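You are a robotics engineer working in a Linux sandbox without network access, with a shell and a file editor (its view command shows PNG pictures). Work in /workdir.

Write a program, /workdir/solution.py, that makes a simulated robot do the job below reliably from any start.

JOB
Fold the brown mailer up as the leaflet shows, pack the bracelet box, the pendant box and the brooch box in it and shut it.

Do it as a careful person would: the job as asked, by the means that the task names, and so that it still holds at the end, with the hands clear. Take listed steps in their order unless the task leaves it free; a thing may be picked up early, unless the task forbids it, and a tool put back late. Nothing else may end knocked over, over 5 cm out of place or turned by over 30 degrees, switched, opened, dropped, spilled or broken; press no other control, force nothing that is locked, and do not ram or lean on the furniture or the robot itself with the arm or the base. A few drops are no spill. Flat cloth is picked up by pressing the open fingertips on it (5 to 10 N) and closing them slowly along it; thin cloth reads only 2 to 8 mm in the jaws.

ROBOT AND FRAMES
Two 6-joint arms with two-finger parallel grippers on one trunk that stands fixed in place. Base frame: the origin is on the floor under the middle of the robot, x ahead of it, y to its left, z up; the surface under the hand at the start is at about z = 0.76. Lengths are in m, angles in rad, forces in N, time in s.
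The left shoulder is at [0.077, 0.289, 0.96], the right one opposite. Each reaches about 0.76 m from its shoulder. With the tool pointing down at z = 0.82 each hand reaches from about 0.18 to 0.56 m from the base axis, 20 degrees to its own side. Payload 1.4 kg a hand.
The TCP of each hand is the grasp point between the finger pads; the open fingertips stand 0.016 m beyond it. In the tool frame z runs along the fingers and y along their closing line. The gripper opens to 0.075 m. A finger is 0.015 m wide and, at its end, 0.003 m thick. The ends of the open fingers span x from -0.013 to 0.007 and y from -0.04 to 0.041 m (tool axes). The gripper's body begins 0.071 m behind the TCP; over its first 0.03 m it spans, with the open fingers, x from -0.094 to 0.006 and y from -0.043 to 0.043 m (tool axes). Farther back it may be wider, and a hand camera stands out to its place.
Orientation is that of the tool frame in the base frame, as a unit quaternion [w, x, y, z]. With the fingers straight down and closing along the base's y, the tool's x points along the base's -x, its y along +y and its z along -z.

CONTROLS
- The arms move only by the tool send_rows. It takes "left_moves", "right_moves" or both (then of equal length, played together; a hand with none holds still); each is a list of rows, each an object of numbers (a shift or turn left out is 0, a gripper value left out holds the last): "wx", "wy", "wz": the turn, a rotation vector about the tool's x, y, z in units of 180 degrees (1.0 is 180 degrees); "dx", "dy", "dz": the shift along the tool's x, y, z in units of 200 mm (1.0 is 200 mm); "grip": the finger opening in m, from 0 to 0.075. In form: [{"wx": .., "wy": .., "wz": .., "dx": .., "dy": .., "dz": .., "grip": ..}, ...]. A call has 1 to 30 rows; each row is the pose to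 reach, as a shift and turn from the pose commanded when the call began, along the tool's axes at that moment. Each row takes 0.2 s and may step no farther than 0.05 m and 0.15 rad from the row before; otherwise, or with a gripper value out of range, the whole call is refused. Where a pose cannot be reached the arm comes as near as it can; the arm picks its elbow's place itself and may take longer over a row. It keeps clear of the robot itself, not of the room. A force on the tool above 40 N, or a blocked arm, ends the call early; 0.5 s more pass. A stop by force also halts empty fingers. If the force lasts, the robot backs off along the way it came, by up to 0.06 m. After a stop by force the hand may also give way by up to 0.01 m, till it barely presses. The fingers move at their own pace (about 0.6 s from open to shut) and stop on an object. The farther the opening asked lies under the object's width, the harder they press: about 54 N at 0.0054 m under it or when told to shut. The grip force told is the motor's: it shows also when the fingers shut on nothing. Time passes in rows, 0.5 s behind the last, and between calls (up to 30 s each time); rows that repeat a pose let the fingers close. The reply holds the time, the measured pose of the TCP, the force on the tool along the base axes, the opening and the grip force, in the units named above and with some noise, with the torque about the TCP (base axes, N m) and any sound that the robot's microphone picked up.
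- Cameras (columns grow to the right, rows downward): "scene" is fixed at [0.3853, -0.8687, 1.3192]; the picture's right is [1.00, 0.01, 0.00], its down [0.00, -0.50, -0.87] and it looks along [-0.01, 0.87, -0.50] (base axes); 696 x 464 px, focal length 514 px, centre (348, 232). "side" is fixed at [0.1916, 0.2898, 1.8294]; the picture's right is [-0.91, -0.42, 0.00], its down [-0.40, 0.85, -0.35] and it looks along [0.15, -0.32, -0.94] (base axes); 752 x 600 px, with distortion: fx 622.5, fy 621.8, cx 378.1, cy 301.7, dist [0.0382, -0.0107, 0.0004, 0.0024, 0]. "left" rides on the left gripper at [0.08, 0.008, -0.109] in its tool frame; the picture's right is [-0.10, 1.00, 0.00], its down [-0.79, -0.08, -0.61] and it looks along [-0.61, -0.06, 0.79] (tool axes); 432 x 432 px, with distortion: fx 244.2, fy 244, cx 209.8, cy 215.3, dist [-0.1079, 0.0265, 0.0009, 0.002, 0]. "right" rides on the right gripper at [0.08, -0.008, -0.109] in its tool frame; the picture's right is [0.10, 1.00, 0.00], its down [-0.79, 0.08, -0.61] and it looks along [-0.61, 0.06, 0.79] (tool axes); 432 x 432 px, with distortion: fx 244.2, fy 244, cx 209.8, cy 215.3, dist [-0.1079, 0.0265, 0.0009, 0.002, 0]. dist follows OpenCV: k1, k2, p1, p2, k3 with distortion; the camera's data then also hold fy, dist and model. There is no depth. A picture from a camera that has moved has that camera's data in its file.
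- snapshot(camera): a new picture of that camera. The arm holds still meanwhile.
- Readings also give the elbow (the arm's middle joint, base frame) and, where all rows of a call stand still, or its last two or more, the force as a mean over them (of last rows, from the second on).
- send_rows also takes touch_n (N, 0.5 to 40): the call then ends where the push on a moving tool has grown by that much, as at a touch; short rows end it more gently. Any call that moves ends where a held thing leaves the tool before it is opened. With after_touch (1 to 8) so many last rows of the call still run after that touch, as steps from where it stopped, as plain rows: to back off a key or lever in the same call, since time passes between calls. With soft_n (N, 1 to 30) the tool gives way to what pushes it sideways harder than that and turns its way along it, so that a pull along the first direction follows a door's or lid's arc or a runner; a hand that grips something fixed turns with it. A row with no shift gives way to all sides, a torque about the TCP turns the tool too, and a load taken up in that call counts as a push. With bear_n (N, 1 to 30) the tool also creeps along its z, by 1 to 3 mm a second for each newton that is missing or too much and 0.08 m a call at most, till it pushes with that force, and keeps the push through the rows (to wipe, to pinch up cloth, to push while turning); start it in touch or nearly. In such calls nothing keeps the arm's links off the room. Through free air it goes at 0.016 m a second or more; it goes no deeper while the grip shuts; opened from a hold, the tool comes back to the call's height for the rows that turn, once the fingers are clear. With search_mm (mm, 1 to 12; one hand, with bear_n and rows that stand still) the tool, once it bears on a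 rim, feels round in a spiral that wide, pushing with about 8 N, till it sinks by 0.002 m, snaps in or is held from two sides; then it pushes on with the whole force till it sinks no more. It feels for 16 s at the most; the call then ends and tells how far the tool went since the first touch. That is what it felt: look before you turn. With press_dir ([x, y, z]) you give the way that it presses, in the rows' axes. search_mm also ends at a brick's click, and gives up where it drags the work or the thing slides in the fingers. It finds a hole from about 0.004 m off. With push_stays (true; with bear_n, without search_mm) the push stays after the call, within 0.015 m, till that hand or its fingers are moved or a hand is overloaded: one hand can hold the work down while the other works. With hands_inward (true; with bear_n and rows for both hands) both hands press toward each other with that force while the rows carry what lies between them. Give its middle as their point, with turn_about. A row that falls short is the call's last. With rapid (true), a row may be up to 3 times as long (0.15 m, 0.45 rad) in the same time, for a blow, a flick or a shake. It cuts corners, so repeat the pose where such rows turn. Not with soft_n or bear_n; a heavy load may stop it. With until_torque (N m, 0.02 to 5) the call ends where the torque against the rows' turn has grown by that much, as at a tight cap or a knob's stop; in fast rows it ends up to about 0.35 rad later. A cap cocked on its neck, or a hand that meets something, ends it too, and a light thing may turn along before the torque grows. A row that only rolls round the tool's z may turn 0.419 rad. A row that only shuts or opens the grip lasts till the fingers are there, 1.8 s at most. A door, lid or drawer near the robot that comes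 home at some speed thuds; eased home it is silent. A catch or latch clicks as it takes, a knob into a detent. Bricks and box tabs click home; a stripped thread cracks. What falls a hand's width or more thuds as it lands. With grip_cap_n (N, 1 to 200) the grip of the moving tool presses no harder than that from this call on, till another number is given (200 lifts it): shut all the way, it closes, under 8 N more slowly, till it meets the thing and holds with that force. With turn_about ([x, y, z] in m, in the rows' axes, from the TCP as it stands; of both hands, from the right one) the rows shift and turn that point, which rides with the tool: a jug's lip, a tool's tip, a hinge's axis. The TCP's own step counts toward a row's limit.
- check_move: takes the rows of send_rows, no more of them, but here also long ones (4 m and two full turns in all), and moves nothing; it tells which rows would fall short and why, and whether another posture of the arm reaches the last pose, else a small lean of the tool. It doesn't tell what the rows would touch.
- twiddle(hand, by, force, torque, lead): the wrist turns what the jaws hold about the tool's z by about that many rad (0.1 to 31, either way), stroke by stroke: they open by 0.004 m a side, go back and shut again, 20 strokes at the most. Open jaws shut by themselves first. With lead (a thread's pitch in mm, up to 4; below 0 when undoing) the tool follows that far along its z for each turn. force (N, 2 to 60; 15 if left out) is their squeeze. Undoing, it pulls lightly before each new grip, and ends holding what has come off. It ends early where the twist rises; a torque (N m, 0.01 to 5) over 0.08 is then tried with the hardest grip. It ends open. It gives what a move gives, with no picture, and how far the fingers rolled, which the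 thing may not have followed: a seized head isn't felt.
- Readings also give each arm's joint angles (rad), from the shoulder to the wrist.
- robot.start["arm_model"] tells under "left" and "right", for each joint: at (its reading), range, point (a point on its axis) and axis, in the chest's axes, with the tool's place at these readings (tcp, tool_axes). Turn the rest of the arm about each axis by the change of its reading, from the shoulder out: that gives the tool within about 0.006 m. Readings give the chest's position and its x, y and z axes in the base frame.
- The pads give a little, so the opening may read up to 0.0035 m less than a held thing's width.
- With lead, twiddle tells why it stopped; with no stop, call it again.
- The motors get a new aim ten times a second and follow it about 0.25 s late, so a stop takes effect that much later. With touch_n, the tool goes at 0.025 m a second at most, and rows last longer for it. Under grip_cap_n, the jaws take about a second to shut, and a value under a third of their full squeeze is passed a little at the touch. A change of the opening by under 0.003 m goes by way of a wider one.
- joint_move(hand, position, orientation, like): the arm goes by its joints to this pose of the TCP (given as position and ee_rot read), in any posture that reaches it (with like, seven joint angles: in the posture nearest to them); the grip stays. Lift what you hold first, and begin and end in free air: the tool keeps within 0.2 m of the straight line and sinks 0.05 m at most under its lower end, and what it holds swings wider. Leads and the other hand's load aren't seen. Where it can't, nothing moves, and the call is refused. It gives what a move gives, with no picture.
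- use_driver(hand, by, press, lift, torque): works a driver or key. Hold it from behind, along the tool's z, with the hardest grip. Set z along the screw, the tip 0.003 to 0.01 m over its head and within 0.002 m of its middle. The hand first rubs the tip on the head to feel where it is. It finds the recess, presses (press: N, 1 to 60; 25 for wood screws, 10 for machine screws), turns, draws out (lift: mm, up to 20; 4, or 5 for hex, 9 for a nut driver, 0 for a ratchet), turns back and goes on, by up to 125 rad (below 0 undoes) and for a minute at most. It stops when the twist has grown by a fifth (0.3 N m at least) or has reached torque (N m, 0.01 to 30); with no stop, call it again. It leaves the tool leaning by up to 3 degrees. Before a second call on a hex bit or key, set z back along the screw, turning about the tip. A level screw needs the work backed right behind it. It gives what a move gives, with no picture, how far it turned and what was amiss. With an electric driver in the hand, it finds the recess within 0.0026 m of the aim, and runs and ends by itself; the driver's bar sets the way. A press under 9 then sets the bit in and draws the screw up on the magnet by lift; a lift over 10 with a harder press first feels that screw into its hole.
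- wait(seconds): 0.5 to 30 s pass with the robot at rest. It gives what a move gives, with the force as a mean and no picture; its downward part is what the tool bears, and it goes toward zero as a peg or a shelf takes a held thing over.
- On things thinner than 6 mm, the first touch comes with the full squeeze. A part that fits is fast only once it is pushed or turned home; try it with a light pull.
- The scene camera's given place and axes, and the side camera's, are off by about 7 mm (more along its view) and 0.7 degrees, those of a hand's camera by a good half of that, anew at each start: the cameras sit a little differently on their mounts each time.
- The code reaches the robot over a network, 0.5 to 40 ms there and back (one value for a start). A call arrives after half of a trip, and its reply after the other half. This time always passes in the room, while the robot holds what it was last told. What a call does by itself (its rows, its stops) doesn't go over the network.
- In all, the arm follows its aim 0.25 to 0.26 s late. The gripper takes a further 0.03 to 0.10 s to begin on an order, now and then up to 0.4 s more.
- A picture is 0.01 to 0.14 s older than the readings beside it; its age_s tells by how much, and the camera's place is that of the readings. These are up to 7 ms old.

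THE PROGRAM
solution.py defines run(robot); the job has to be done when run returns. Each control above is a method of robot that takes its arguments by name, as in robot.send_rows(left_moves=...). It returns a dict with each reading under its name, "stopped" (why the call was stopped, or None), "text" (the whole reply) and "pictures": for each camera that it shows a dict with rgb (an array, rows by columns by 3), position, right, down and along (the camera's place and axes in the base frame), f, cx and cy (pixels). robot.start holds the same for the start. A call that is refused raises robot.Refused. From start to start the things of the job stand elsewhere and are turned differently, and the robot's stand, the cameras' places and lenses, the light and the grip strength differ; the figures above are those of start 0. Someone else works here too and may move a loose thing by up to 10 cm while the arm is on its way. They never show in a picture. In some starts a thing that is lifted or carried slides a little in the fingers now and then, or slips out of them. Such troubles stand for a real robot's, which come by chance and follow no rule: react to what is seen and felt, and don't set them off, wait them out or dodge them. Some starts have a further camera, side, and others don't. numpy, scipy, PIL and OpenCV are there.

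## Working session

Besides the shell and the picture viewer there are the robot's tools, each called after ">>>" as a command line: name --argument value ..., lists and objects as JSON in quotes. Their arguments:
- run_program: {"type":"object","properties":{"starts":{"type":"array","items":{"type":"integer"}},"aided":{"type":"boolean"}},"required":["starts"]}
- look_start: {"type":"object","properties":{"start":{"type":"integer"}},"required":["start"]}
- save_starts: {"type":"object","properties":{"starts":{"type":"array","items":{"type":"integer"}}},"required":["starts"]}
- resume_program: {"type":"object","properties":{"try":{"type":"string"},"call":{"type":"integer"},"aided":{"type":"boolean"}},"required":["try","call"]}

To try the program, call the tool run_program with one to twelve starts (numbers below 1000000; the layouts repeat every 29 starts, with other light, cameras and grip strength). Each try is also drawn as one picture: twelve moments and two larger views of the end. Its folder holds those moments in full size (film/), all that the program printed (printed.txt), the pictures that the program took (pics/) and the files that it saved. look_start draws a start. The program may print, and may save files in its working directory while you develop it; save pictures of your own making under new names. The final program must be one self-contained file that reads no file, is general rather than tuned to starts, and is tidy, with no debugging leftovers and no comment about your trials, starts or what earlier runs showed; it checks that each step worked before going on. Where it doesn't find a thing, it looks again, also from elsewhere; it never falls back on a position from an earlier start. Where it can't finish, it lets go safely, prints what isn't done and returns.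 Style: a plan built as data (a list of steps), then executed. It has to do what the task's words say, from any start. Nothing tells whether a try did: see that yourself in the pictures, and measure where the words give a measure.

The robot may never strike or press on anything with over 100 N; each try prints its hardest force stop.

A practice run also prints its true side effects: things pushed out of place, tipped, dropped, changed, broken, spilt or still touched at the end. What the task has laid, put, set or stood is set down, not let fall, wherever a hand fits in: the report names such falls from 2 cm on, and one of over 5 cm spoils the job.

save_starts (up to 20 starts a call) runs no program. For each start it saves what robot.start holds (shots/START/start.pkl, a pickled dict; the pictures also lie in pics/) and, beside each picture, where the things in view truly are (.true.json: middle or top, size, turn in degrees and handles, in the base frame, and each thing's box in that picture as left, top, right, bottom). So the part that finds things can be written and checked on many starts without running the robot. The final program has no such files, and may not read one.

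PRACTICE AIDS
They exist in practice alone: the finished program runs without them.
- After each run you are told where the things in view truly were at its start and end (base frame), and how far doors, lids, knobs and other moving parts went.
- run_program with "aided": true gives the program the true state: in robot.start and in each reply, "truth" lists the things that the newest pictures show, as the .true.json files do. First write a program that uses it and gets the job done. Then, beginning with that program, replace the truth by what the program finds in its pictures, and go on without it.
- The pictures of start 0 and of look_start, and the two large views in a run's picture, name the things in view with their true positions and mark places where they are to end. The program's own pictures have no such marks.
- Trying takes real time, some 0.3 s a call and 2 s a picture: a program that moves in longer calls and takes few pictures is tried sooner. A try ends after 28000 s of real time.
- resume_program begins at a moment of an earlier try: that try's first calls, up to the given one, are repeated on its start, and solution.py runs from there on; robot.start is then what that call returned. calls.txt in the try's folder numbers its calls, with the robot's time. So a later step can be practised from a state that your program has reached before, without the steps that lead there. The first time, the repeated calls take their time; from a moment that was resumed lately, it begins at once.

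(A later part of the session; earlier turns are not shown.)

>>> run_program --starts '[883,892,895,897,898,2024,31415,48611,70707,271828,555555,999331]'

```text
start 883: the program ran to its end; ended at 1080 s after 560 calls; force stops 0; side effects: none; picture: runs/098_start883/film.png
truly, at the start (base frame, m): brown mailer middle [0.358, 0.175, 0.761], turned -82.0 degrees; bracelet box middle [0.376, -0.179, 0.769], turned -116.0 degrees; brown mailer inside top [0.362, 0.176, 0.763], turned -82.0 degrees; pendant box middle [0.534, -0.211, 0.769], turned -164.0 degrees; brooch box middle [0.612, -0.078, 0.769], turned -154.0 degrees; brown mailer front wall middle [0.257, 0.161, 0.761], turned to 0.0 degrees (shut 90.0, open 0.0); brown mailer right front ear middle [0.277, 0.027, 0.761], turned to -0.0 degrees (shut 90.0, open 0.0); brown mailer right inner wall middle [0.389, -0.044, 0.761], turned to 0.0 degrees (shut 90.0, open 0.0); brown mailer right outer wall middle [0.378, 0.033, 0.761], turned to 0.0 degrees (shut 90.0, open 0.0); brown mailer right wall top middle [0.384, -0.006, 0.761], turned to 0.0 degrees (shut 90.0, open 0.0); brown mailer back wall middle [0.459, 0.19, 0.761], turned to -0.0 degrees (shut 90.0, open 0.0); brown mailer left front ear middle [0.239, 0.294, 0.761], turned to -0.0 degrees (shut 90.0, open 0.0); brown mailer right back ear middle [0.477, 0.056, 0.761], turned to 0.0 degrees (shut 90.0, open 0.0); brown mailer left outer wall middle [0.337, 0.318, 0.761], turned to 0.0 degrees (shut 90.0, open 0.0); brown mailer left wall top middle [0.331, 0.356, 0.761], turned to 0.0 degrees (shut 90.0, open 0.0); brown mailer left back ear middle [0.438, 0.323, 0.761], turned to 0.0 degrees (shut 90.0, open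 0.0)
truly, at the end (base frame, m): brown mailer middle [0.417, 0.122, 0.761], turned -86.0 degrees; bracelet box middle [0.461, 0.117, 0.772], turned -87.0 degrees; pendant box middle [0.39, 0.149, 0.772], turned -84.0 degrees; brooch box middle [0.396, 0.071, 0.772], turned -85.0 degrees; brown mailer left wall top middle [0.41, 0.227, 0.833], turned to 87.0 degrees (shut 90.0, open 0.0); brown mailer right wall top middle [0.423, 0.017, 0.833], turned to 85.7 degrees (shut 90.0, open 0.0); brown mailer right front ear middle [0.384, 0.014, 0.798], turned to 89.6 degrees (shut 90.0, open 0.0); brown mailer left front ear middle [0.371, 0.224, 0.798], turned to 89.6 degrees (shut 90.0, open 0.0); brown mailer left lid wing middle [0.411, 0.215, 0.804], turned to 96.4 degrees (shut 90.0, open 0.0); brown mailer left outer wall middle [0.41, 0.23, 0.797], turned to 89.6 degrees (shut 90.0, open 0.0); brown mailer right lid wing middle [0.423, 0.027, 0.803], turned to 95.2 degrees (shut 90.0, open 0.0); brown mailer left inner wall middle [0.41, 0.223, 0.798], turned to 92.4 degrees (shut 90.0, open 0.0); brown mailer right outer wall middle [0.423, 0.013, 0.797], turned to 89.6 degrees (shut 90.0, open 0.0); brown mailer right inner wall middle [0.423, 0.02, 0.798], turned to 93.7 degrees (shut 90.0, open 0.0); brown mailer left back ear middle [0.446, 0.229, 0.795], turned to 89.6 degrees (shut 90.0, open 0.0); brown mailer right back ear middle [0.459, 0.019, 0.795], turned to 89.6 degrees (shut 90.0, open 0.0)
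truly, parts that move: brown mailer front wall turns from 90 (shut) to 0 (open) degrees: 0 at the start, 0 to 157.1 on the way, 85.3 at the end; brown mailer right front ear turns from 90 (shut) to 0 (open) degrees: -0 at the start, -64.8 to 152.8 on the way, 89.6 at the end; brown mailer right inner wall turns from 90 (shut) to 0 (open) degrees: 0 at the start, -1.4 to 105.5 on the way, 93.7 at the end; brown mailer right outer wall turns from 90 (shut) to 0 (open) degrees: 0 at the start, -0.1 to 90.3 on the way, 89.6 at the end; brown mailer right wall top turns from 90 (shut) to 0 (open) degrees: 0 at the start, 0 to 100 on the way, 85.7 at the end; brown mailer back wall turns from 90 (shut) to 0 (open) degrees: -0 at the start, -0 to 161.1 on the way, 91.1 at the end; brown mailer left front ear turns from 90 (shut) to 0 (open) degrees: -0 at the start, -58.9 to 157.1 on the way, 89.6 at the end; brown mailer right back ear turns from 90 (shut) to 0 (open) degrees: 0 at the start, -77.5 to 156.5 on the way, 89.6 at the end
The mailer is folded, packed and shut.

start 892: the program ran to its end; ended at 1275 s after 652 calls; force stops 1, the hardest at 40 N; side effects: none; picture: runs/098_start892/film.png
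truly, at the start (base frame, m): brown mailer middle [0.315, 0.166, 0.761], turned -71.0 degrees; bracelet box middle [0.309, -0.252, 0.769], turned -154.0 degrees; brown mailer inside top [0.319, 0.167, 0.763], turned -71.0 degrees; pendant box middle [0.566, -0.039, 0.769], turned -122.0 degrees; brooch box middle [0.56, -0.224, 0.769], turned -144.0 degrees; brown mailer right outer wall middle [0.362, 0.03, 0.761], turned to 0.0 degrees (shut 90.0, open 0.0); brown mailer front wall middle [0.219, 0.133, 0.761], turned to 0.0 degrees (shut 90.0, open 0.0); brown mailer right inner wall middle [0.387, -0.043, 0.761], turned to 0.0 degrees (shut 90.0, open 0.0); brown mailer right front ear middle [0.264, 0.006, 0.761], turned to -0.0 degrees (shut 90.0, open 0.0); brown mailer right wall top middle [0.375, -0.007, 0.761], turned to 0.0 degrees (shut 90.0, open 0.0); brown mailer back wall middle [0.411, 0.2, 0.761], turned to -0.0 degrees (shut 90.0, open 0.0); brown mailer right back ear middle [0.454, 0.072, 0.761], turned to 0.0 degrees (shut 90.0, open 0.0); brown mailer left outer wall middle [0.267, 0.302, 0.761], turned to 0.0 degrees (shut 90.0, open 0.0); brown mailer left front ear middle [0.175, 0.261, 0.761], turned to -0.0 degrees (shut 90.0, open 0.0); brown mailer left back ear middle [0.366, 0.327, 0.761], turned to 0.0 degrees (shut 90.0, open 0.0); brown mailer lid middle [0.506, 0.233, 0.761], turned to -0.0 degrees (shut 90.0, open 0.0)
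truly, at the end (base frame, m): brown mailer middle [0.409, 0.016, 0.761], turned -98.0 degrees; bracelet box middle [0.437, -0.001, 0.772], turned -98.0 degrees; brown mailer inside top [0.413, 0.015, 0.763], turned -98.0 degrees; pendant box middle [0.38, 0.04, 0.772], turned -96.0 degrees; brooch box middle [0.373, -0.047, 0.772], turned -95.0 degrees; brown mailer left wall top middle [0.424, 0.12, 0.833], turned to 86.5 degrees (shut 90.0, open 0.0); brown mailer left lid wing middle [0.419, 0.11, 0.817], turned to 95.4 degrees (shut 90.0, open 0.0); brown mailer left front ear middle [0.386, 0.125, 0.797], turned to 89.6 degrees (shut 90.0, open 0.0); brown mailer right wall top middle [0.394, -0.088, 0.833], turned to 84.9 degrees (shut 90.0, open 0.0); brown mailer left outer wall middle [0.425, 0.123, 0.797], turned to 89.6 degrees (shut 90.0, open 0.0); brown mailer left inner wall middle [0.424, 0.116, 0.798], turned to 92.9 degrees (shut 90.0, open 0.0); brown mailer left back ear middle [0.46, 0.115, 0.795], turned to 89.6 degrees (shut 90.0, open 0.0); brown mailer right lid wing middle [0.392, -0.075, 0.818], turned to 99.3 degrees (shut 90.0, open 0.0); brown mailer right outer wall middle [0.394, -0.092, 0.797], turned to 89.6 degrees (shut 90.0, open 0.0); brown mailer right inner wall middle [0.395, -0.084, 0.798], turned to 94.5 degrees (shut 90.0, open 0.0); brown mailer right front ear middle [0.356, -0.083, 0.797], turned to 89.6 degrees (shut 90.0, open 0.0)
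truly, parts that move: brown mailer right outer wall turns from 90 (shut) to 0 (open) degrees: 0 at the start, -0.1 to 90.3 on the way, 89.6 at the end; brown mailer front wall turns from 90 (shut) to 0 (open) degrees: 0 at the start, 0 to 156.9 on the way, 86.6 at the end; brown mailer right inner wall turns from 90 (shut) to 0 (open) degrees: 0 at the start, -1.5 to 107.5 on the way, 94.5 at the end; brown mailer right front ear turns from 90 (shut) to 0 (open) degrees: -0 at the start, -64.3 to 152.4 on the way, 89.6 at the end; brown mailer right wall top turns from 90 (shut) to 0 (open) degrees: 0 at the start, 0 to 98.7 on the way, 84.9 at the end; brown mailer back wall turns from 90 (shut) to 0 (open) degrees: -0 at the start, -0 to 161.2 on the way, 91 at the end; brown mailer right back ear turns from 90 (shut) to 0 (open) degrees: 0 at the start, -77.8 to 156.6 on the way, 89.6 at the end; brown mailer left outer wall turns from 90 (shut) to 0 (open) degrees: 0 at the start, -0.1 to 90.4 on the way, 89.6 at the end
Trouble while trying to roll the left side in: an arm was stopped: stopped in row 4 (right hand): the force on the tool passed its limit at 40 N (the readings are from after the stop); the commanded pose is now the measured one.
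Trouble while trying to pack the pendant box: an arm was stopped: stopped in row 5 (right hand): the force on the tool changed by as much as was asked; the commanded pose now lies on the row's line, as far along as the tool got.
Trouble while trying to shut the lid: the lid has caught on a wall.
Trouble while trying to shut the lid: an arm was stopped: out of reach.
Trouble while trying to shut the lid: an arm was stopped: stopped in row 9 (left hand): the force on the tool changed by as much as was asked; the commanded pose now lies on the row's line, as far along as the tool got.
Trouble while trying to shut the lid: an arm was stopped: stopped in row 13 (left hand): the force on the tool changed by as much as was asked; the commanded pose now lies on the row's line, as far along as the tool got.
Trouble while trying to shut the lid: an arm was stopped: stopped in row 13 (left hand): the force on the tool changed by as much as was asked; the commanded pose now lies on the row's line, as far along as the tool got.
Trouble while trying to shut the lid: an arm was stopped: stopped in row 13 (left hand): the force on the tool changed by as much as was asked; the commanded pose now lies on the row's line, as far along as the tool got.
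Giving up: could not shut the lid.
Not done: shut the lid

start 895: the program ran to its end; ended at 1140 s after 569 calls; force stops 0; side effects: none; picture: runs/098_start895/film.png
truly, at the start (base frame, m): brown mailer middle [0.344, 0.162, 0.761], turned -94.0 degrees; bracelet box middle [0.343, -0.247, 0.769], turned 120.0 degrees; brown mailer inside top [0.348, 0.162, 0.763], turned -94.0 degrees; pendant box middle [0.469, -0.247, 0.769], turned 3.0 degrees; brooch box middle [0.485, -0.064, 0.769], turned 46.0 degrees; brown mailer right outer wall middle [0.335, 0.018, 0.761], turned to 0.0 degrees (shut 90.0, open 0.0); brown mailer front wall middle [0.242, 0.168, 0.761], turned to 0.0 degrees (shut 90.0, open 0.0); brown mailer right front ear middle [0.235, 0.034, 0.761], turned to -0.0 degrees (shut 90.0, open 0.0); brown mailer right wall top middle [0.332, -0.021, 0.761], turned to 0.0 degrees (shut 90.0, open 0.0); brown mailer back wall middle [0.446, 0.156, 0.761], turned to -0.0 degrees (shut 90.0, open 0.0); brown mailer right back ear middle [0.436, 0.021, 0.761], turned to 0.0 degrees (shut 90.0, open 0.0); brown mailer right inner wall middle [0.33, -0.059, 0.761], turned to 0.0 degrees (shut 90.0, open 0.0); earbud case lid middle [0.385, -0.629, 0.788], turned to -0.0 degrees (shut 0.0, open 105.0); phone middle [0.368, -0.623, 0.765], turned -144.0 degrees; earbud case middle [0.385, -0.63, 0.776], turned -105.0 degrees; brown mailer left outer wall middle [0.353, 0.306, 0.761], turned to 0.0 degrees (shut 90.0, open 0.0)
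truly, at the end (base frame, m): brown mailer middle [0.432, 0.128, 0.761], turned -89.0 degrees; bracelet box middle [0.474, 0.126, 0.772], turned -88.0 degrees; pendant box middle [0.41, 0.157, 0.772], turned 95.0 degrees; brooch box middle [0.41, 0.081, 0.772], turned 91.0 degrees; brown mailer left wall top middle [0.429, 0.233, 0.833], turned to 84.9 degrees (shut 90.0, open 0.0); brown mailer right wall top middle [0.434, 0.023, 0.833], turned to 84.7 degrees (shut 90.0, open 0.0); brown mailer left front ear middle [0.391, 0.232, 0.798], turned to 89.6 degrees (shut 90.0, open 0.0); brown mailer left lid wing middle [0.43, 0.222, 0.804], turned to 96.1 degrees (shut 90.0, open 0.0); brown mailer left outer wall middle [0.429, 0.236, 0.797], turned to 89.6 degrees (shut 90.0, open 0.0); brown mailer right front ear middle [0.395, 0.022, 0.798], turned to 89.6 degrees (shut 90.0, open 0.0); brown mailer left inner wall middle [0.43, 0.229, 0.798], turned to 94.5 degrees (shut 90.0, open 0.0); brown mailer right lid wing middle [0.434, 0.034, 0.804], turned to 95.9 degrees (shut 90.0, open 0.0); brown mailer right outer wall middle [0.434, 0.019, 0.797], turned to 89.6 degrees (shut 90.0, open 0.0); brown mailer right inner wall middle [0.433, 0.026, 0.798], turned to 94.7 degrees (shut 90.0, open 0.0); brown mailer left back ear middle [0.465, 0.234, 0.795], turned to 89.6 degrees (shut 90.0, open 0.0); brown mailer right back ear middle [0.469, 0.023, 0.795], turned to 89.6 degrees (shut 90.0, open 0.0)
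truly, parts that move: brown mailer right outer wall turns from 90 (shut) to 0 (open) degrees: 0 at the start, -0.1 to 90.3 on the way, 89.6 at the end; brown mailer front wall turns from 90 (shut) to 0 (open) degrees: 0 at the start, 0 to 156 on the way, 86.5 at the end; brown mailer right front ear turns from 90 (shut) to 0 (open) degrees: -0 at the start, -61.3 to 155.5 on the way, 89.6 at the end; brown mailer right wall top turns from 90 (shut) to 0 (open) degrees: 0 at the start, -0.2 to 99.3 on the way, 84.7 at the end; brown mailer back wall turns from 90 (shut) to 0 (open) degrees: -0 at the start, -0 to 161.3 on the way, 91.1 at the end; brown mailer right back ear turns from 90 (shut) to 0 (open) degrees: 0 at the start, -78.1 to 154 on the way, 89.6 at the end; brown mailer right inner wall turns from 90 (shut) to 0 (open) degrees: 0 at the start, -1.5 to 110.4 on the way, 94.7 at the end; earbud case lid turns from 0 (shut) to 105 (open) degrees: -0 at the start, -0 to -0 on the way, -0 at the end
Trouble while trying to raise the front wall: the front wall slipped off the finger.
The mailer is folded, packed and shut.

start 897: the program ran to its end; ended at 1032 s after 539 calls; force stops 0; side effects: none; picture: runs/098_start897/film.png
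truly, at the start (base frame, m): brown mailer middle [0.421, 0.142, 0.761], turned -94.0 degrees; bracelet box middle [0.236, -0.221, 0.769], turned -96.0 degrees; brown mailer inside top [0.425, 0.142, 0.763], turned -94.0 degrees; pendant box middle [0.34, -0.196, 0.769], turned -116.0 degrees; brooch box middle [0.554, -0.189, 0.769], turned -12.0 degrees; brown mailer front wall middle [0.32, 0.148, 0.761], turned to 0.0 degrees (shut 90.0, open 0.0); brown mailer right front ear middle [0.312, 0.014, 0.761], turned to -0.0 degrees (shut 90.0, open 0.0); brown mailer right inner wall middle [0.407, -0.079, 0.761], turned to 0.0 degrees (shut 90.0, open 0.0); brown mailer left front ear middle [0.329, 0.283, 0.761], turned to -0.0 degrees (shut 90.0, open 0.0); brown mailer right outer wall middle [0.412, -0.002, 0.761], turned to 0.0 degrees (shut 90.0, open 0.0); brown mailer right wall top middle [0.409, -0.041, 0.761], turned to 0.0 degrees (shut 90.0, open 0.0); brown mailer left outer wall middle [0.43, 0.285, 0.761], turned to 0.0 degrees (shut 90.0, open 0.0); brown mailer back wall middle [0.523, 0.135, 0.761], turned to -0.0 degrees (shut 90.0, open 0.0); brown mailer left wall top middle [0.433, 0.324, 0.761], turned to 0.0 degrees (shut 90.0, open 0.0); brown mailer right back ear middle [0.513, 0.001, 0.761], turned to 0.0 degrees (shut 90.0, open 0.0); glue gun trigger middle [0.501, -0.444, 0.813], turned to -0.0 degrees (shut 0.0, open 20.0)
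truly, at the end (base frame, m): brown mailer middle [0.413, 0.13, 0.761], turned -89.0 degrees; bracelet box middle [0.456, 0.133, 0.772], turned -88.0 degrees; pendant box middle [0.387, 0.163, 0.772], turned -89.0 degrees; brooch box middle [0.392, 0.087, 0.772], turned 0.0 degrees; brown mailer left wall top middle [0.41, 0.235, 0.832], turned to 90.6 degrees (shut 90.0, open 0.0); brown mailer right wall top middle [0.415, 0.025, 0.833], turned to 89.7 degrees (shut 90.0, open 0.0); brown mailer left front ear middle [0.371, 0.234, 0.798], turned to 89.6 degrees (shut 90.0, open 0.0); brown mailer left lid wing middle [0.411, 0.224, 0.804], turned to 95.6 degrees (shut 90.0, open 0.0); brown mailer right front ear middle [0.376, 0.024, 0.798], turned to 89.6 degrees (shut 90.0, open 0.0); brown mailer left outer wall middle [0.41, 0.238, 0.797], turned to 89.6 degrees (shut 90.0, open 0.0); brown mailer left inner wall middle [0.41, 0.231, 0.797], turned to 88.8 degrees (shut 90.0, open 0.0); brown mailer right lid wing middle [0.415, 0.035, 0.803], turned to 95.3 degrees (shut 90.0, open 0.0); brown mailer right outer wall middle [0.416, 0.021, 0.797], turned to 89.6 degrees (shut 90.0, open 0.0); brown mailer right inner wall middle [0.415, 0.029, 0.798], turned to 89.7 degrees (shut 90.0, open 0.0); brown mailer left back ear middle [0.446, 0.236, 0.795], turned to 89.6 degrees (shut 90.0, open 0.0); brown mailer lid middle [0.413, 0.13, 0.83], turned to 91.0 degrees (shut 90.0, open 0.0)
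truly, parts that move: brown mailer front wall turns from 90 (shut) to 0 (open) degrees: 0 at the start, 0 to 156 on the way, 85.6 at the end; brown mailer right front ear turns from 90 (shut) to 0 (open) degrees: -0 at the start, -61.4 to 154.6 on the way, 89.6 at the end; brown mailer right inner wall turns from 90 (shut) to 0 (open) degrees: 0 at the start, -1.5 to 109.7 on the way, 89.7 at the end; brown mailer left front ear turns from 90 (shut) to 0 (open) degrees: -0 at the start, -58.4 to 155.3 on the way, 89.6 at the end; brown mailer right outer wall turns from 90 (shut) to 0 (open) degrees: 0 at the start, 0 to 90.4 on the way, 89.6 at the end; brown mailer right wall top turns from 90 (shut) to 0 (open) degrees: 0 at the start, 0 to 99.8 on the way, 89.7 at the end; brown mailer left outer wall turns from 90 (shut) to 0 (open) degrees: 0 at the start, -0.1 to 90.3 on the way, 89.6 at the end; brown mailer back wall turns from 90 (shut) to 0 (open) degrees: -0 at the start, -0.1 to 160.8 on the way, 91.1 at the end
The mailer is folded, packed and shut.

start 898: the program ran to its end; ended at 1001 s after 516 calls; force stops 0; side effects: none; picture: runs/098_start898/film.png
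truly, at the start (base frame, m): brown mailer middle [0.403, 0.072, 0.761], turned -84.0 degrees; bracelet box middle [0.328, -0.269, 0.769], turned -70.0 degrees; brown mailer inside top [0.407, 0.073, 0.763], turned -84.0 degrees; pendant box middle [0.602, -0.285, 0.769], turned 157.0 degrees; brooch box middle [0.596, -0.166, 0.769], turned 43.0 degrees; brown mailer front wall middle [0.302, 0.062, 0.761], turned to 0.0 degrees (shut 90.0, open 0.0); brown mailer left front ear middle [0.288, 0.196, 0.761], turned to -0.0 degrees (shut 90.0, open 0.0); brown mailer right inner wall middle [0.427, -0.148, 0.761], turned to 0.0 degrees (shut 90.0, open 0.0); brown mailer right wall top middle [0.422, -0.109, 0.761], turned to 0.0 degrees (shut 90.0, open 0.0); brown mailer right front ear middle [0.317, -0.073, 0.761], turned to -0.0 degrees (shut 90.0, open 0.0); brown mailer left outer wall middle [0.388, 0.216, 0.761], turned to 0.0 degrees (shut 90.0, open 0.0); brown mailer right outer wall middle [0.418, -0.071, 0.761], turned to 0.0 degrees (shut 90.0, open 0.0); brown mailer left wall top middle [0.384, 0.254, 0.761], turned to 0.0 degrees (shut 90.0, open 0.0); brown mailer back wall middle [0.505, 0.083, 0.761], turned to -0.0 degrees (shut 90.0, open 0.0); brown mailer left inner wall middle [0.379, 0.292, 0.761], turned to 0.0 degrees (shut 90.0, open 0.0); brown mailer left back ear middle [0.489, 0.217, 0.761], turned to 0.0 degrees (shut 90.0, open 0.0)
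truly, at the end (base frame, m): brown mailer middle [0.422, 0.13, 0.761], turned -88.0 degrees; bracelet box middle [0.461, 0.132, 0.772], turned 95.0 degrees; pendant box middle [0.396, 0.159, 0.772], turned -87.0 degrees; brooch box middle [0.396, 0.085, 0.772], turned 90.0 degrees; brown mailer left wall top middle [0.419, 0.235, 0.833], turned to 86.8 degrees (shut 90.0, open 0.0); brown mailer right wall top middle [0.425, 0.025, 0.833], turned to 85.3 degrees (shut 90.0, open 0.0); brown mailer left front ear middle [0.38, 0.234, 0.798], turned to 89.6 degrees (shut 90.0, open 0.0); brown mailer left lid wing middle [0.42, 0.224, 0.804], turned to 96.2 degrees (shut 90.0, open 0.0); brown mailer left outer wall middle [0.419, 0.239, 0.797], turned to 89.6 degrees (shut 90.0, open 0.0); brown mailer left inner wall middle [0.419, 0.232, 0.798], turned to 92.6 degrees (shut 90.0, open 0.0); brown mailer right front ear middle [0.387, 0.024, 0.798], turned to 89.6 degrees (shut 90.0, open 0.0); brown mailer right lid wing middle [0.425, 0.036, 0.803], turned to 95.7 degrees (shut 90.0, open 0.0); brown mailer right outer wall middle [0.426, 0.022, 0.797], turned to 89.6 degrees (shut 90.0, open 0.0); brown mailer right inner wall middle [0.425, 0.029, 0.798], turned to 94.1 degrees (shut 90.0, open 0.0); brown mailer left back ear middle [0.455, 0.236, 0.795], turned to 89.6 degrees (shut 90.0, open 0.0); brown mailer right back ear middle [0.461, 0.026, 0.795], turned to 89.6 degrees (shut 90.0, open 0.0)
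truly, parts that move: brown mailer front wall turns from 90 (shut) to 0 (open) degrees: 0 at the start, 0 to 156.8 on the way, 85.9 at the end; brown mailer left front ear turns from 90 (shut) to 0 (open) degrees: -0 at the start, -57.9 to 153.8 on the way, 89.6 at the end; brown mailer right inner wall turns from 90 (shut) to 0 (open) degrees: 0 at the start, -1.3 to 103.2 on the way, 94.1 at the end; brown mailer right wall top turns from 90 (shut) to 0 (open) degrees: 0 at the start, 0 to 98.5 on the way, 85.3 at the end; brown mailer right front ear turns from 90 (shut) to 0 (open) degrees: -0 at the start, -63.9 to 156.1 on the way, 89.6 at the end; brown mailer left outer wall turns from 90 (shut) to 0 (open) degrees: 0 at the start, -0.1 to 90.4 on the way, 89.6 at the end; brown mailer right outer wall turns from 90 (shut) to 0 (open) degrees: 0 at the start, -0.1 to 90.3 on the way, 89.6 at the end; brown mailer left wall top turns from 90 (shut) to 0 (open) degrees: 0 at the start, 0 to 98.4 on the way, 86.8 at the end
The mailer is folded, packed and shut.

start 2024: the program ran to its end; ended at 1105 s after 566 calls; force stops 0; side effects: none; picture: runs/098_start2024/film.png
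truly, at the start (base frame, m): brown mailer middle [0.417, 0.034, 0.761], turned -96.0 degrees; bracelet box middle [0.24, -0.223, 0.769], turned -83.0 degrees; brown mailer inside top [0.421, 0.034, 0.763], turned -96.0 degrees; pendant box middle [0.395, -0.303, 0.769], turned -104.0 degrees; brooch box middle [0.504, -0.256, 0.769], turned -110.0 degrees; brown mailer front wall middle [0.316, 0.044, 0.761], turned to 0.0 degrees (shut 90.0, open 0.0); brown mailer right inner wall middle [0.396, -0.186, 0.761], turned to 0.0 degrees (shut 90.0, open 0.0); brown mailer right wall top middle [0.4, -0.148, 0.761], turned to 0.0 degrees (shut 90.0, open 0.0); brown mailer right front ear middle [0.304, -0.091, 0.761], turned to -0.0 degrees (shut 90.0, open 0.0); brown mailer left front ear middle [0.33, 0.178, 0.761], turned to -0.0 degrees (shut 90.0, open 0.0); brown mailer right outer wall middle [0.403, -0.109, 0.761], turned to 0.0 degrees (shut 90.0, open 0.0); brown mailer left outer wall middle [0.431, 0.177, 0.761], turned to 0.0 degrees (shut 90.0, open 0.0); brown mailer right back ear middle [0.504, -0.11, 0.761], turned to 0.0 degrees (shut 90.0, open 0.0); brown mailer left wall top middle [0.435, 0.216, 0.761], turned to 0.0 degrees (shut 90.0, open 0.0); brown mailer back wall middle [0.519, 0.024, 0.761], turned to -0.0 degrees (shut 90.0, open 0.0); brown mailer left inner wall middle [0.439, 0.254, 0.761], turned to 0.0 degrees (shut 90.0, open 0.0)
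truly, at the end (base frame, m): brown mailer middle [0.435, 0.125, 0.761], turned -87.0 degrees; bracelet box middle [0.476, 0.122, 0.772], turned -88.0 degrees; brown mailer inside top [0.439, 0.126, 0.763], turned -87.0 degrees; pendant box middle [0.411, 0.148, 0.772], turned -87.0 degrees; brooch box middle [0.41, 0.071, 0.772], turned 0.0 degrees; brown mailer left wall top middle [0.429, 0.23, 0.833], turned to 87.3 degrees (shut 90.0, open 0.0); brown mailer right wall top middle [0.44, 0.02, 0.832], turned to 90.9 degrees (shut 90.0, open 0.0); brown mailer left front ear middle [0.391, 0.228, 0.797], turned to 89.6 degrees (shut 90.0, open 0.0); brown mailer left lid wing middle [0.43, 0.22, 0.804], turned to 95.5 degrees (shut 90.0, open 0.0); brown mailer left outer wall middle [0.429, 0.234, 0.797], turned to 89.6 degrees (shut 90.0, open 0.0); brown mailer right front ear middle [0.401, 0.018, 0.797], turned to 89.6 degrees (shut 90.0, open 0.0); brown mailer left inner wall middle [0.43, 0.227, 0.798], turned to 92.1 degrees (shut 90.0, open 0.0); brown mailer right lid wing middle [0.44, 0.031, 0.803], turned to 95.4 degrees (shut 90.0, open 0.0); brown mailer right outer wall middle [0.44, 0.017, 0.797], turned to 89.6 degrees (shut 90.0, open 0.0); brown mailer right inner wall middle [0.44, 0.024, 0.797], turned to 88.5 degrees (shut 90.0, open 0.0); brown mailer left back ear middle [0.465, 0.232, 0.795], turned to 89.6 degrees (shut 90.0, open 0.0)
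truly, parts that move: brown mailer front wall turns from 90 (shut) to 0 (open) degrees: 0 at the start, 0 to 157 on the way, 86.8 at the end; brown mailer right inner wall turns from 90 (shut) to 0 (open) degrees: 0 at the start, -1.3 to 101.5 on the way, 88.5 at the end; brown mailer right wall top turns from 90 (shut) to 0 (open) degrees: 0 at the start, 0 to 99 on the way, 90.9 at the end; brown mailer right front ear turns from 90 (shut) to 0 (open) degrees: -0 at the start, -64.7 to 154.2 on the way, 89.6 at the end; brown mailer left front ear turns from 90 (shut) to 0 (open) degrees: -0 at the start, -59.8 to 152 on the way, 89.6 at the end; brown mailer right outer wall turns from 90 (shut) to 0 (open) degrees: 0 at the start, -0.1 to 90.3 on the way, 89.6 at the end; brown mailer left outer wall turns from 90 (shut) to 0 (open) degrees: 0 at the start, -0.1 to 90.3 on the way, 89.6 at the end; brown mailer right back ear turns from 90 (shut) to 0 (open) degrees: 0 at the start, -77.6 to 154.2 on the way, 89.6 at the end
The mailer is folded, packed and shut.

start 31415: the program ran to its end; ended at 1228 s after 643 calls; force stops 0; side effects: none; picture: runs/098_start31415/film.png
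truly, at the start (base frame, m): brown mailer middle [0.359, 0.173, 0.761], turned -84.0 degrees; bracelet box middle [0.369, -0.268, 0.769], turned -116.0 degrees; brown mailer inside top [0.363, 0.173, 0.763], turned -84.0 degrees; pendant box middle [0.484, -0.264, 0.769], turned -85.0 degrees; brooch box middle [0.666, -0.13, 0.769], turned -105.0 degrees; brown mailer front wall middle [0.258, 0.162, 0.761], turned to 0.0 degrees (shut 90.0, open 0.0); brown mailer right front ear middle [0.273, 0.028, 0.761], turned to -0.0 degrees (shut 90.0, open 0.0); brown mailer right outer wall middle [0.374, 0.029, 0.761], turned to 0.0 degrees (shut 90.0, open 0.0); brown mailer right wall top middle [0.378, -0.009, 0.761], turned to 0.0 degrees (shut 90.0, open 0.0); brown mailer back wall middle [0.461, 0.183, 0.761], turned to -0.0 degrees (shut 90.0, open 0.0); brown mailer left front ear middle [0.245, 0.296, 0.761], turned to -0.0 degrees (shut 90.0, open 0.0); brown mailer right back ear middle [0.473, 0.049, 0.761], turned to 0.0 degrees (shut 90.0, open 0.0); brown mailer left outer wall middle [0.344, 0.316, 0.761], turned to 0.0 degrees (shut 90.0, open 0.0); brown mailer right inner wall middle [0.382, -0.047, 0.761], turned to 0.0 degrees (shut 90.0, open 0.0); brown mailer left wall top middle [0.34, 0.354, 0.761], turned to 0.0 degrees (shut 90.0, open 0.0); brown mailer left back ear middle [0.445, 0.317, 0.761], turned to 0.0 degrees (shut 90.0, open 0.0)
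truly, at the end (base frame, m): brown mailer middle [0.41, 0.133, 0.761], turned -89.0 degrees; bracelet box middle [0.453, 0.133, 0.772], turned -88.0 degrees; brown mailer inside top [0.414, 0.134, 0.763], turned -89.0 degrees; pendant box middle [0.39, 0.162, 0.772], turned 90.0 degrees; brooch box middle [0.387, 0.079, 0.772], turned -1.0 degrees; brown mailer left wall top middle [0.408, 0.239, 0.833], turned to 86.0 degrees (shut 90.0, open 0.0); brown mailer right wall top middle [0.413, 0.028, 0.833], turned to 85.9 degrees (shut 90.0, open 0.0); brown mailer left front ear middle [0.37, 0.238, 0.797], turned to 89.6 degrees (shut 90.0, open 0.0); brown mailer left lid wing middle [0.409, 0.228, 0.804], turned to 96.1 degrees (shut 90.0, open 0.0); brown mailer left outer wall middle [0.408, 0.242, 0.797], turned to 89.6 degrees (shut 90.0, open 0.0); brown mailer left inner wall middle [0.408, 0.235, 0.798], turned to 93.4 degrees (shut 90.0, open 0.0); brown mailer right front ear middle [0.375, 0.028, 0.797], turned to 89.6 degrees (shut 90.0, open 0.0); brown mailer right lid wing middle [0.413, 0.04, 0.804], turned to 96.5 degrees (shut 90.0, open 0.0); brown mailer right outer wall middle [0.413, 0.025, 0.797], turned to 89.6 degrees (shut 90.0, open 0.0); brown mailer right inner wall middle [0.413, 0.032, 0.798], turned to 93.5 degrees (shut 90.0, open 0.0); brown mailer left back ear middle [0.444, 0.239, 0.795], turned to 89.6 degrees (shut 90.0, open 0.0)
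truly, parts that move: brown mailer front wall turns from 90 (shut) to 0 (open) degrees: 0 at the start, 0 to 157.3 on the way, 87.4 at the end; brown mailer right front ear turns from 90 (shut) to 0 (open) degrees: -0 at the start, -65.7 to 155.1 on the way, 89.6 at the end; brown mailer right outer wall turns from 90 (shut) to 0 (open) degrees: 0 at the start, -0.1 to 90.3 on the way, 89.6 at the end; brown mailer right wall top turns from 90 (shut) to 0 (open) degrees: 0 at the start, 0 to 99.9 on the way, 85.9 at the end; brown mailer back wall turns from 90 (shut) to 0 (open) degrees: -0 at the start, -0 to 161 on the way, 91.1 at the end; brown mailer left front ear turns from 90 (shut) to 0 (open) degrees: -0 at the start, -59.9 to 153.1 on the way, 89.6 at the end; brown mailer right back ear turns from 90 (shut) to 0 (open) degrees: 0 at the start, -77.3 to 159.9 on the way, 89.6 at the end; brown mailer left outer wall turns from 90 (shut) to 0 (open) degrees: 0 at the start, -0.1 to 90.3 on the way, 89.6 at the end
Trouble while trying to raise the front wall: the front wall slipped off the finger.
Trouble while trying to raise the front wall: the front wall slipped off the finger.
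The mailer is folded, packed and shut.

start 48611: the program ran to its end; ended at 1154 s after 597 calls; force stops 0; side effects: none; picture: runs/098_start48611/film.png
truly, at the start (base frame, m): brown mailer middle [0.423, 0.034, 0.761], turned -109.0 degrees; bracelet box middle [0.39, -0.381, 0.769], turned -99.0 degrees; brown mailer inside top [0.427, 0.033, 0.763], turned -109.0 degrees; pendant box middle [0.591, -0.266, 0.769], turned 63.0 degrees; brooch box middle [0.476, -0.246, 0.769], turned 68.0 degrees; brown mailer front wall middle [0.327, 0.067, 0.761], turned to 0.0 degrees (shut 90.0, open 0.0); brown mailer right front ear middle [0.285, -0.062, 0.761], turned to -0.0 degrees (shut 90.0, open 0.0); brown mailer right inner wall middle [0.353, -0.175, 0.761], turned to 0.0 degrees (shut 90.0, open 0.0); brown mailer right outer wall middle [0.378, -0.102, 0.761], turned to 0.0 degrees (shut 90.0, open 0.0); brown mailer right wall top middle [0.365, -0.139, 0.761], turned to 0.0 degrees (shut 90.0, open 0.0); brown mailer left front ear middle [0.371, 0.194, 0.761], turned to -0.0 degrees (shut 90.0, open 0.0); brown mailer left outer wall middle [0.469, 0.171, 0.761], turned to 0.0 degrees (shut 90.0, open 0.0); brown mailer right back ear middle [0.476, -0.126, 0.761], turned to 0.0 degrees (shut 90.0, open 0.0); brown mailer back wall middle [0.52, 0.002, 0.761], turned to -0.0 degrees (shut 90.0, open 0.0); brown mailer left wall top middle [0.481, 0.208, 0.761], turned to 0.0 degrees (shut 90.0, open 0.0); brown mailer left back ear middle [0.562, 0.13, 0.761], turned to 0.0 degrees (shut 90.0, open 0.0)
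truly, at the end (base frame, m): brown mailer middle [0.406, 0.129, 0.761], turned -88.0 degrees; bracelet box middle [0.449, 0.126, 0.772], turned 92.0 degrees; pendant box middle [0.381, 0.159, 0.772], turned 92.0 degrees; brooch box middle [0.382, 0.086, 0.772], turned -180.0 degrees; brown mailer left wall top middle [0.402, 0.234, 0.833], turned to 83.8 degrees (shut 90.0, open 0.0); brown mailer right wall top middle [0.409, 0.024, 0.832], turned to 91.2 degrees (shut 90.0, open 0.0); brown mailer left front ear middle [0.364, 0.233, 0.797], turned to 89.6 degrees (shut 90.0, open 0.0); brown mailer left lid wing middle [0.403, 0.223, 0.804], turned to 97.0 degrees (shut 90.0, open 0.0); brown mailer left outer wall middle [0.402, 0.237, 0.797], turned to 89.6 degrees (shut 90.0, open 0.0); brown mailer left inner wall middle [0.402, 0.23, 0.798], turned to 95.6 degrees (shut 90.0, open 0.0); brown mailer right front ear middle [0.371, 0.023, 0.797], turned to 89.6 degrees (shut 90.0, open 0.0); brown mailer right lid wing middle [0.409, 0.035, 0.803], turned to 95.7 degrees (shut 90.0, open 0.0); brown mailer right outer wall middle [0.409, 0.02, 0.797], turned to 89.6 degrees (shut 90.0, open 0.0); brown mailer left back ear middle [0.438, 0.235, 0.795], turned to 89.6 degrees (shut 90.0, open 0.0); brown mailer right inner wall middle [0.409, 0.028, 0.797], turned to 88.2 degrees (shut 90.0, open 0.0); brown mailer lid middle [0.406, 0.129, 0.83], turned to 91.0 degrees (shut 90.0, open 0.0)
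truly, parts that move: brown mailer front wall turns from 90 (shut) to 0 (open) degrees: 0 at the start, 0 to 157.4 on the way, 87.4 at the end; brown mailer right front ear turns from 90 (shut) to 0 (open) degrees: -0 at the start, -65.6 to 155.4 on the way, 89.6 at the end; brown mailer right inner wall turns from 90 (shut) to 0 (open) degrees: 0 at the start, -0.5 to 104.1 on the way, 88.2 at the end; brown mailer right outer wall turns from 90 (shut) to 0 (open) degrees: 0 at the start, -0.1 to 90.3 on the way, 89.6 at the end; brown mailer right wall top turns from 90 (shut) to 0 (open) degrees: 0 at the start, 0 to 98.3 on the way, 91.2 at the end; brown mailer left front ear turns from 90 (shut) to 0 (open) degrees: -0 at the start, -59.6 to 157.5 on the way, 89.6 at the end; brown mailer left outer wall turns from 90 (shut) to 0 (open) degrees: 0 at the start, -0.1 to 90.4 on the way, 89.6 at the end; brown mailer right back ear turns from 90 (shut) to 0 (open) degrees: 0 at the start, -77.5 to 154.3 on the way, 89.6 at the end
Trouble while trying to pack the brooch box: the fingers have missed the brooch box.
Trouble while trying to pack the brooch box: the brooch box is no longer where it was.
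The mailer is folded, packed and shut.

start 70707: the program ran to its end; ended at 1406 s after 731 calls; force stops 0; side effects: none; picture: runs/098_start70707/film.png
truly, at the start (base frame, m): brown mailer middle [0.383, 0.129, 0.761], turned -98.0 degrees; bracelet box middle [0.332, -0.202, 0.769], turned 156.0 degrees; brown mailer inside top [0.387, 0.128, 0.763], turned -98.0 degrees; pendant box middle [0.534, -0.173, 0.769], turned -10.0 degrees; brooch box middle [0.64, -0.115, 0.769], turned -15.0 degrees; brown mailer front wall middle [0.282, 0.143, 0.761], turned to 0.0 degrees (shut 90.0, open 0.0); brown mailer right front ear middle [0.264, 0.009, 0.761], turned to -0.0 degrees (shut 90.0, open 0.0); brown mailer right outer wall middle [0.363, -0.014, 0.761], turned to 0.0 degrees (shut 90.0, open 0.0); brown mailer right inner wall middle [0.352, -0.09, 0.761], turned to 0.0 degrees (shut 90.0, open 0.0); brown mailer right wall top middle [0.357, -0.052, 0.761], turned to 0.0 degrees (shut 90.0, open 0.0); brown mailer back wall middle [0.484, 0.115, 0.761], turned to -0.0 degrees (shut 90.0, open 0.0); brown mailer right back ear middle [0.464, -0.019, 0.761], turned to 0.0 degrees (shut 90.0, open 0.0); brown mailer left front ear middle [0.302, 0.277, 0.761], turned to -0.0 degrees (shut 90.0, open 0.0); brown mailer left outer wall middle [0.403, 0.272, 0.761], turned to 0.0 degrees (shut 90.0, open 0.0); brown mailer left wall top middle [0.408, 0.31, 0.761], turned to 0.0 degrees (shut 90.0, open 0.0); brown mailer left back ear middle [0.501, 0.249, 0.761], turned to 0.0 degrees (shut 90.0, open 0.0)
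truly, at the end (base frame, m): brown mailer middle [0.402, 0.128, 0.761], turned -88.0 degrees; bracelet box middle [0.446, 0.133, 0.772], turned -88.0 degrees; brown mailer inside top [0.406, 0.128, 0.763], turned -88.0 degrees; pendant box middle [0.379, 0.163, 0.772], turned 93.0 degrees; brooch box middle [0.381, 0.084, 0.772], turned 93.0 degrees; brown mailer left wall top middle [0.399, 0.233, 0.833], turned to 90.0 degrees (shut 90.0, open 0.0); brown mailer right wall top middle [0.406, 0.022, 0.833], turned to 83.8 degrees (shut 90.0, open 0.0); brown mailer left front ear middle [0.36, 0.231, 0.797], turned to 89.6 degrees (shut 90.0, open 0.0); brown mailer left lid wing middle [0.4, 0.222, 0.804], turned to 96.1 degrees (shut 90.0, open 0.0); brown mailer left outer wall middle [0.399, 0.236, 0.797], turned to 89.6 degrees (shut 90.0, open 0.0); brown mailer left inner wall middle [0.399, 0.229, 0.798], turned to 89.4 degrees (shut 90.0, open 0.0); brown mailer right front ear middle [0.367, 0.021, 0.797], turned to 89.6 degrees (shut 90.0, open 0.0); brown mailer right lid wing middle [0.406, 0.034, 0.804], turned to 96.3 degrees (shut 90.0, open 0.0); brown mailer right outer wall middle [0.406, 0.019, 0.797], turned to 89.6 degrees (shut 90.0, open 0.0); brown mailer right inner wall middle [0.406, 0.026, 0.798], turned to 95.6 degrees (shut 90.0, open 0.0); brown mailer left back ear middle [0.435, 0.234, 0.795], turned to 89.6 degrees (shut 90.0, open 0.0)
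truly, parts that move: brown mailer front wall turns from 90 (shut) to 0 (open) degrees: 0 at the start, 0 to 157 on the way, 86.7 at the end; brown mailer right front ear turns from 90 (shut) to 0 (open) degrees: -0 at the start, -64.6 to 152.6 on the way, 89.6 at the end; brown mailer right outer wall turns from 90 (shut) to 0 (open) degrees: 0 at the start, -0.1 to 90.3 on the way, 89.6 at the end; brown mailer right inner wall turns from 90 (shut) to 0 (open) degrees: 0 at the start, -1.1 to 109.9 on the way, 95.6 at the end; brown mailer right wall top turns from 90 (shut) to 0 (open) degrees: 0 at the start, 0 to 99.8 on the way, 83.8 at the end; brown mailer back wall turns from 90 (shut) to 0 (open) degrees: -0 at the start, -0 to 161.3 on the way, 91 at the end; brown mailer right back ear turns from 90 (shut) to 0 (open) degrees: 0 at the start, -78.1 to 153.9 on the way, 89.6 at the end; brown mailer left front ear turns from 90 (shut) to 0 (open) degrees: -0 at the start, -58 to 159.6 on the way, 89.6 at the end
Trouble while trying to raise the front wall: the front wall slipped off the finger.
Trouble while trying to raise the front wall: the front wall slipped off the finger.
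Trouble while trying to raise the front wall: the front wall slipped off the finger.
Trouble while trying to raise the front wall: the front wall slipped off the finger.
Trouble while trying to raise the front wall: the front wall slipped off the finger.
The mailer is folded, packed and shut.

start 271828: the program ran to its end; ended at 1085 s after 567 calls; force stops 0; side effects: none; picture: runs/098_start271828/film.png
truly, at the start (base frame, m): brown mailer middle [0.388, 0.13, 0.761], turned -93.0 degrees; bracelet box middle [0.313, -0.217, 0.769], turned -14.0 degrees; brown mailer inside top [0.392, 0.13, 0.763], turned -93.0 degrees; pendant box middle [0.56, -0.208, 0.769], turned 164.0 degrees; brooch box middle [0.514, -0.111, 0.769], turned 17.0 degrees; brown mailer front wall middle [0.287, 0.135, 0.761], turned to 0.0 degrees (shut 90.0, open 0.0); brown mailer left front ear middle [0.294, 0.27, 0.761], turned to -0.0 degrees (shut 90.0, open 0.0); brown mailer right front ear middle [0.281, 0.0, 0.761], turned to -0.0 degrees (shut 90.0, open 0.0); brown mailer left outer wall middle [0.395, 0.274, 0.761], turned to 0.0 degrees (shut 90.0, open 0.0); brown mailer right inner wall middle [0.378, -0.091, 0.761], turned to 0.0 degrees (shut 90.0, open 0.0); brown mailer right outer wall middle [0.381, -0.014, 0.761], turned to 0.0 degrees (shut 90.0, open 0.0); brown mailer back wall middle [0.49, 0.125, 0.761], turned to -0.0 degrees (shut 90.0, open 0.0); brown mailer right wall top middle [0.38, -0.052, 0.761], turned to 0.0 degrees (shut 90.0, open 0.0); brown mailer left wall top middle [0.397, 0.313, 0.761], turned to 0.0 degrees (shut 90.0, open 0.0); brown mailer left back ear middle [0.495, 0.26, 0.761], turned to 0.0 degrees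 (shut 90.0, open 0.0); brown mailer right back ear middle [0.482, -0.01, 0.761], turned to 0.0 degrees (shut 90.0, open 0.0)
truly, at the end (base frame, m): brown mailer middle [0.415, 0.133, 0.761], turned -88.0 degrees; bracelet box middle [0.459, 0.132, 0.772], turned 92.0 degrees; brown mailer inside top [0.419, 0.133, 0.763], turned -88.0 degrees; pendant box middle [0.392, 0.166, 0.772], turned -88.0 degrees; brooch box middle [0.399, 0.088, 0.772], turned 90.0 degrees; brown mailer left wall top middle [0.412, 0.238, 0.833], turned to 85.9 degrees (shut 90.0, open 0.0); brown mailer right wall top middle [0.419, 0.028, 0.833], turned to 87.9 degrees (shut 90.0, open 0.0); brown mailer left lid wing middle [0.412, 0.228, 0.804], turned to 95.6 degrees (shut 90.0, open 0.0); brown mailer left front ear middle [0.374, 0.237, 0.797], turned to 89.6 degrees (shut 90.0, open 0.0); brown mailer right front ear middle [0.381, 0.027, 0.797], turned to 89.6 degrees (shut 90.0, open 0.0); brown mailer left outer wall middle [0.412, 0.242, 0.797], turned to 89.6 degrees (shut 90.0, open 0.0); brown mailer left inner wall middle [0.412, 0.235, 0.798], turned to 93.5 degrees (shut 90.0, open 0.0); brown mailer right lid wing middle [0.419, 0.039, 0.804], turned to 96.3 degrees (shut 90.0, open 0.0); brown mailer right outer wall middle [0.419, 0.025, 0.797], turned to 89.6 degrees (shut 90.0, open 0.0); brown mailer right inner wall middle [0.419, 0.032, 0.798], turned to 91.5 degrees (shut 90.0, open 0.0); brown mailer left back ear middle [0.448, 0.24, 0.795], turned to 89.6 degrees (shut 90.0, open 0.0)
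truly, parts that move: brown mailer front wall turns from 90 (shut) to 0 (open) degrees: 0 at the start, 0 to 156.8 on the way, 87.6 at the end; brown mailer left front ear turns from 90 (shut) to 0 (open) degrees: -0 at the start, -58.4 to 153.2 on the way, 89.6 at the end; brown mailer right front ear turns from 90 (shut) to 0 (open) degrees: -0 at the start, -64 to 152.8 on the way, 89.6 at the end; brown mailer left outer wall turns from 90 (shut) to 0 (open) degrees: 0 at the start, -0.1 to 90.3 on the way, 89.6 at the end; brown mailer right inner wall turns from 90 (shut) to 0 (open) degrees: 0 at the start, -1.5 to 110.6 on the way, 91.5 at the end; brown mailer right outer wall turns from 90 (shut) to 0 (open) degrees: 0 at the start, -0.1 to 90.3 on the way, 89.6 at the end; brown mailer back wall turns from 90 (shut) to 0 (open) degrees: -0 at the start, -0.1 to 161.1 on the way, 91.1 at the end; brown mailer right wall top turns from 90 (shut) to 0 (open) degrees: 0 at the start, 0 to 99.9 on the way, 87.9 at the end
Trouble while trying to pack the brooch box: an arm was stopped: stopped in row 19 (right hand): the held thing left the tool; the commanded pose is now the measured one.
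The mailer is folded, packed and shut.

start 555555: the program ran to its end; ended at 1105 s after 568 calls; force stops 0; side effects: none; picture: runs/098_start555555/film.png
truly, at the start (base frame, m): brown mailer middle [0.461, 0.121, 0.761], turned -61.0 degrees; bracelet box middle [0.416, -0.166, 0.769], turned -141.0 degrees; brown mailer inside top [0.465, 0.123, 0.763], turned -61.0 degrees; pendant box middle [0.664, -0.203, 0.769], turned -51.0 degrees; brooch box middle [0.714, -0.074, 0.769], turned 179.0 degrees; brown mailer left front ear middle [0.308, 0.19, 0.761], turned to -0.0 degrees (shut 90.0, open 0.0); brown mailer front wall middle [0.372, 0.071, 0.761], turned to 0.0 degrees (shut 90.0, open 0.0); brown mailer left outer wall middle [0.392, 0.247, 0.761], turned to 0.0 degrees (shut 90.0, open 0.0); brown mailer left wall top middle [0.373, 0.281, 0.761], turned to 0.0 degrees (shut 90.0, open 0.0); brown mailer right front ear middle [0.438, -0.046, 0.761], turned to -0.0 degrees (shut 90.0, open 0.0); brown mailer left inner wall middle [0.354, 0.314, 0.761], turned to 0.0 degrees (shut 90.0, open 0.0); brown mailer left back ear middle [0.484, 0.288, 0.761], turned to 0.0 degrees (shut 90.0, open 0.0); brown mailer back wall middle [0.551, 0.17, 0.761], turned to -0.0 degrees (shut 90.0, open 0.0); brown mailer right outer wall middle [0.531, -0.005, 0.761], turned to 0.0 degrees (shut 90.0, open 0.0); brown mailer right inner wall middle [0.568, -0.073, 0.761], turned to 0.0 degrees (shut 90.0, open 0.0); brown mailer right wall top middle [0.55, -0.039, 0.761], turned to 0.0 degrees (shut 90.0, open 0.0)
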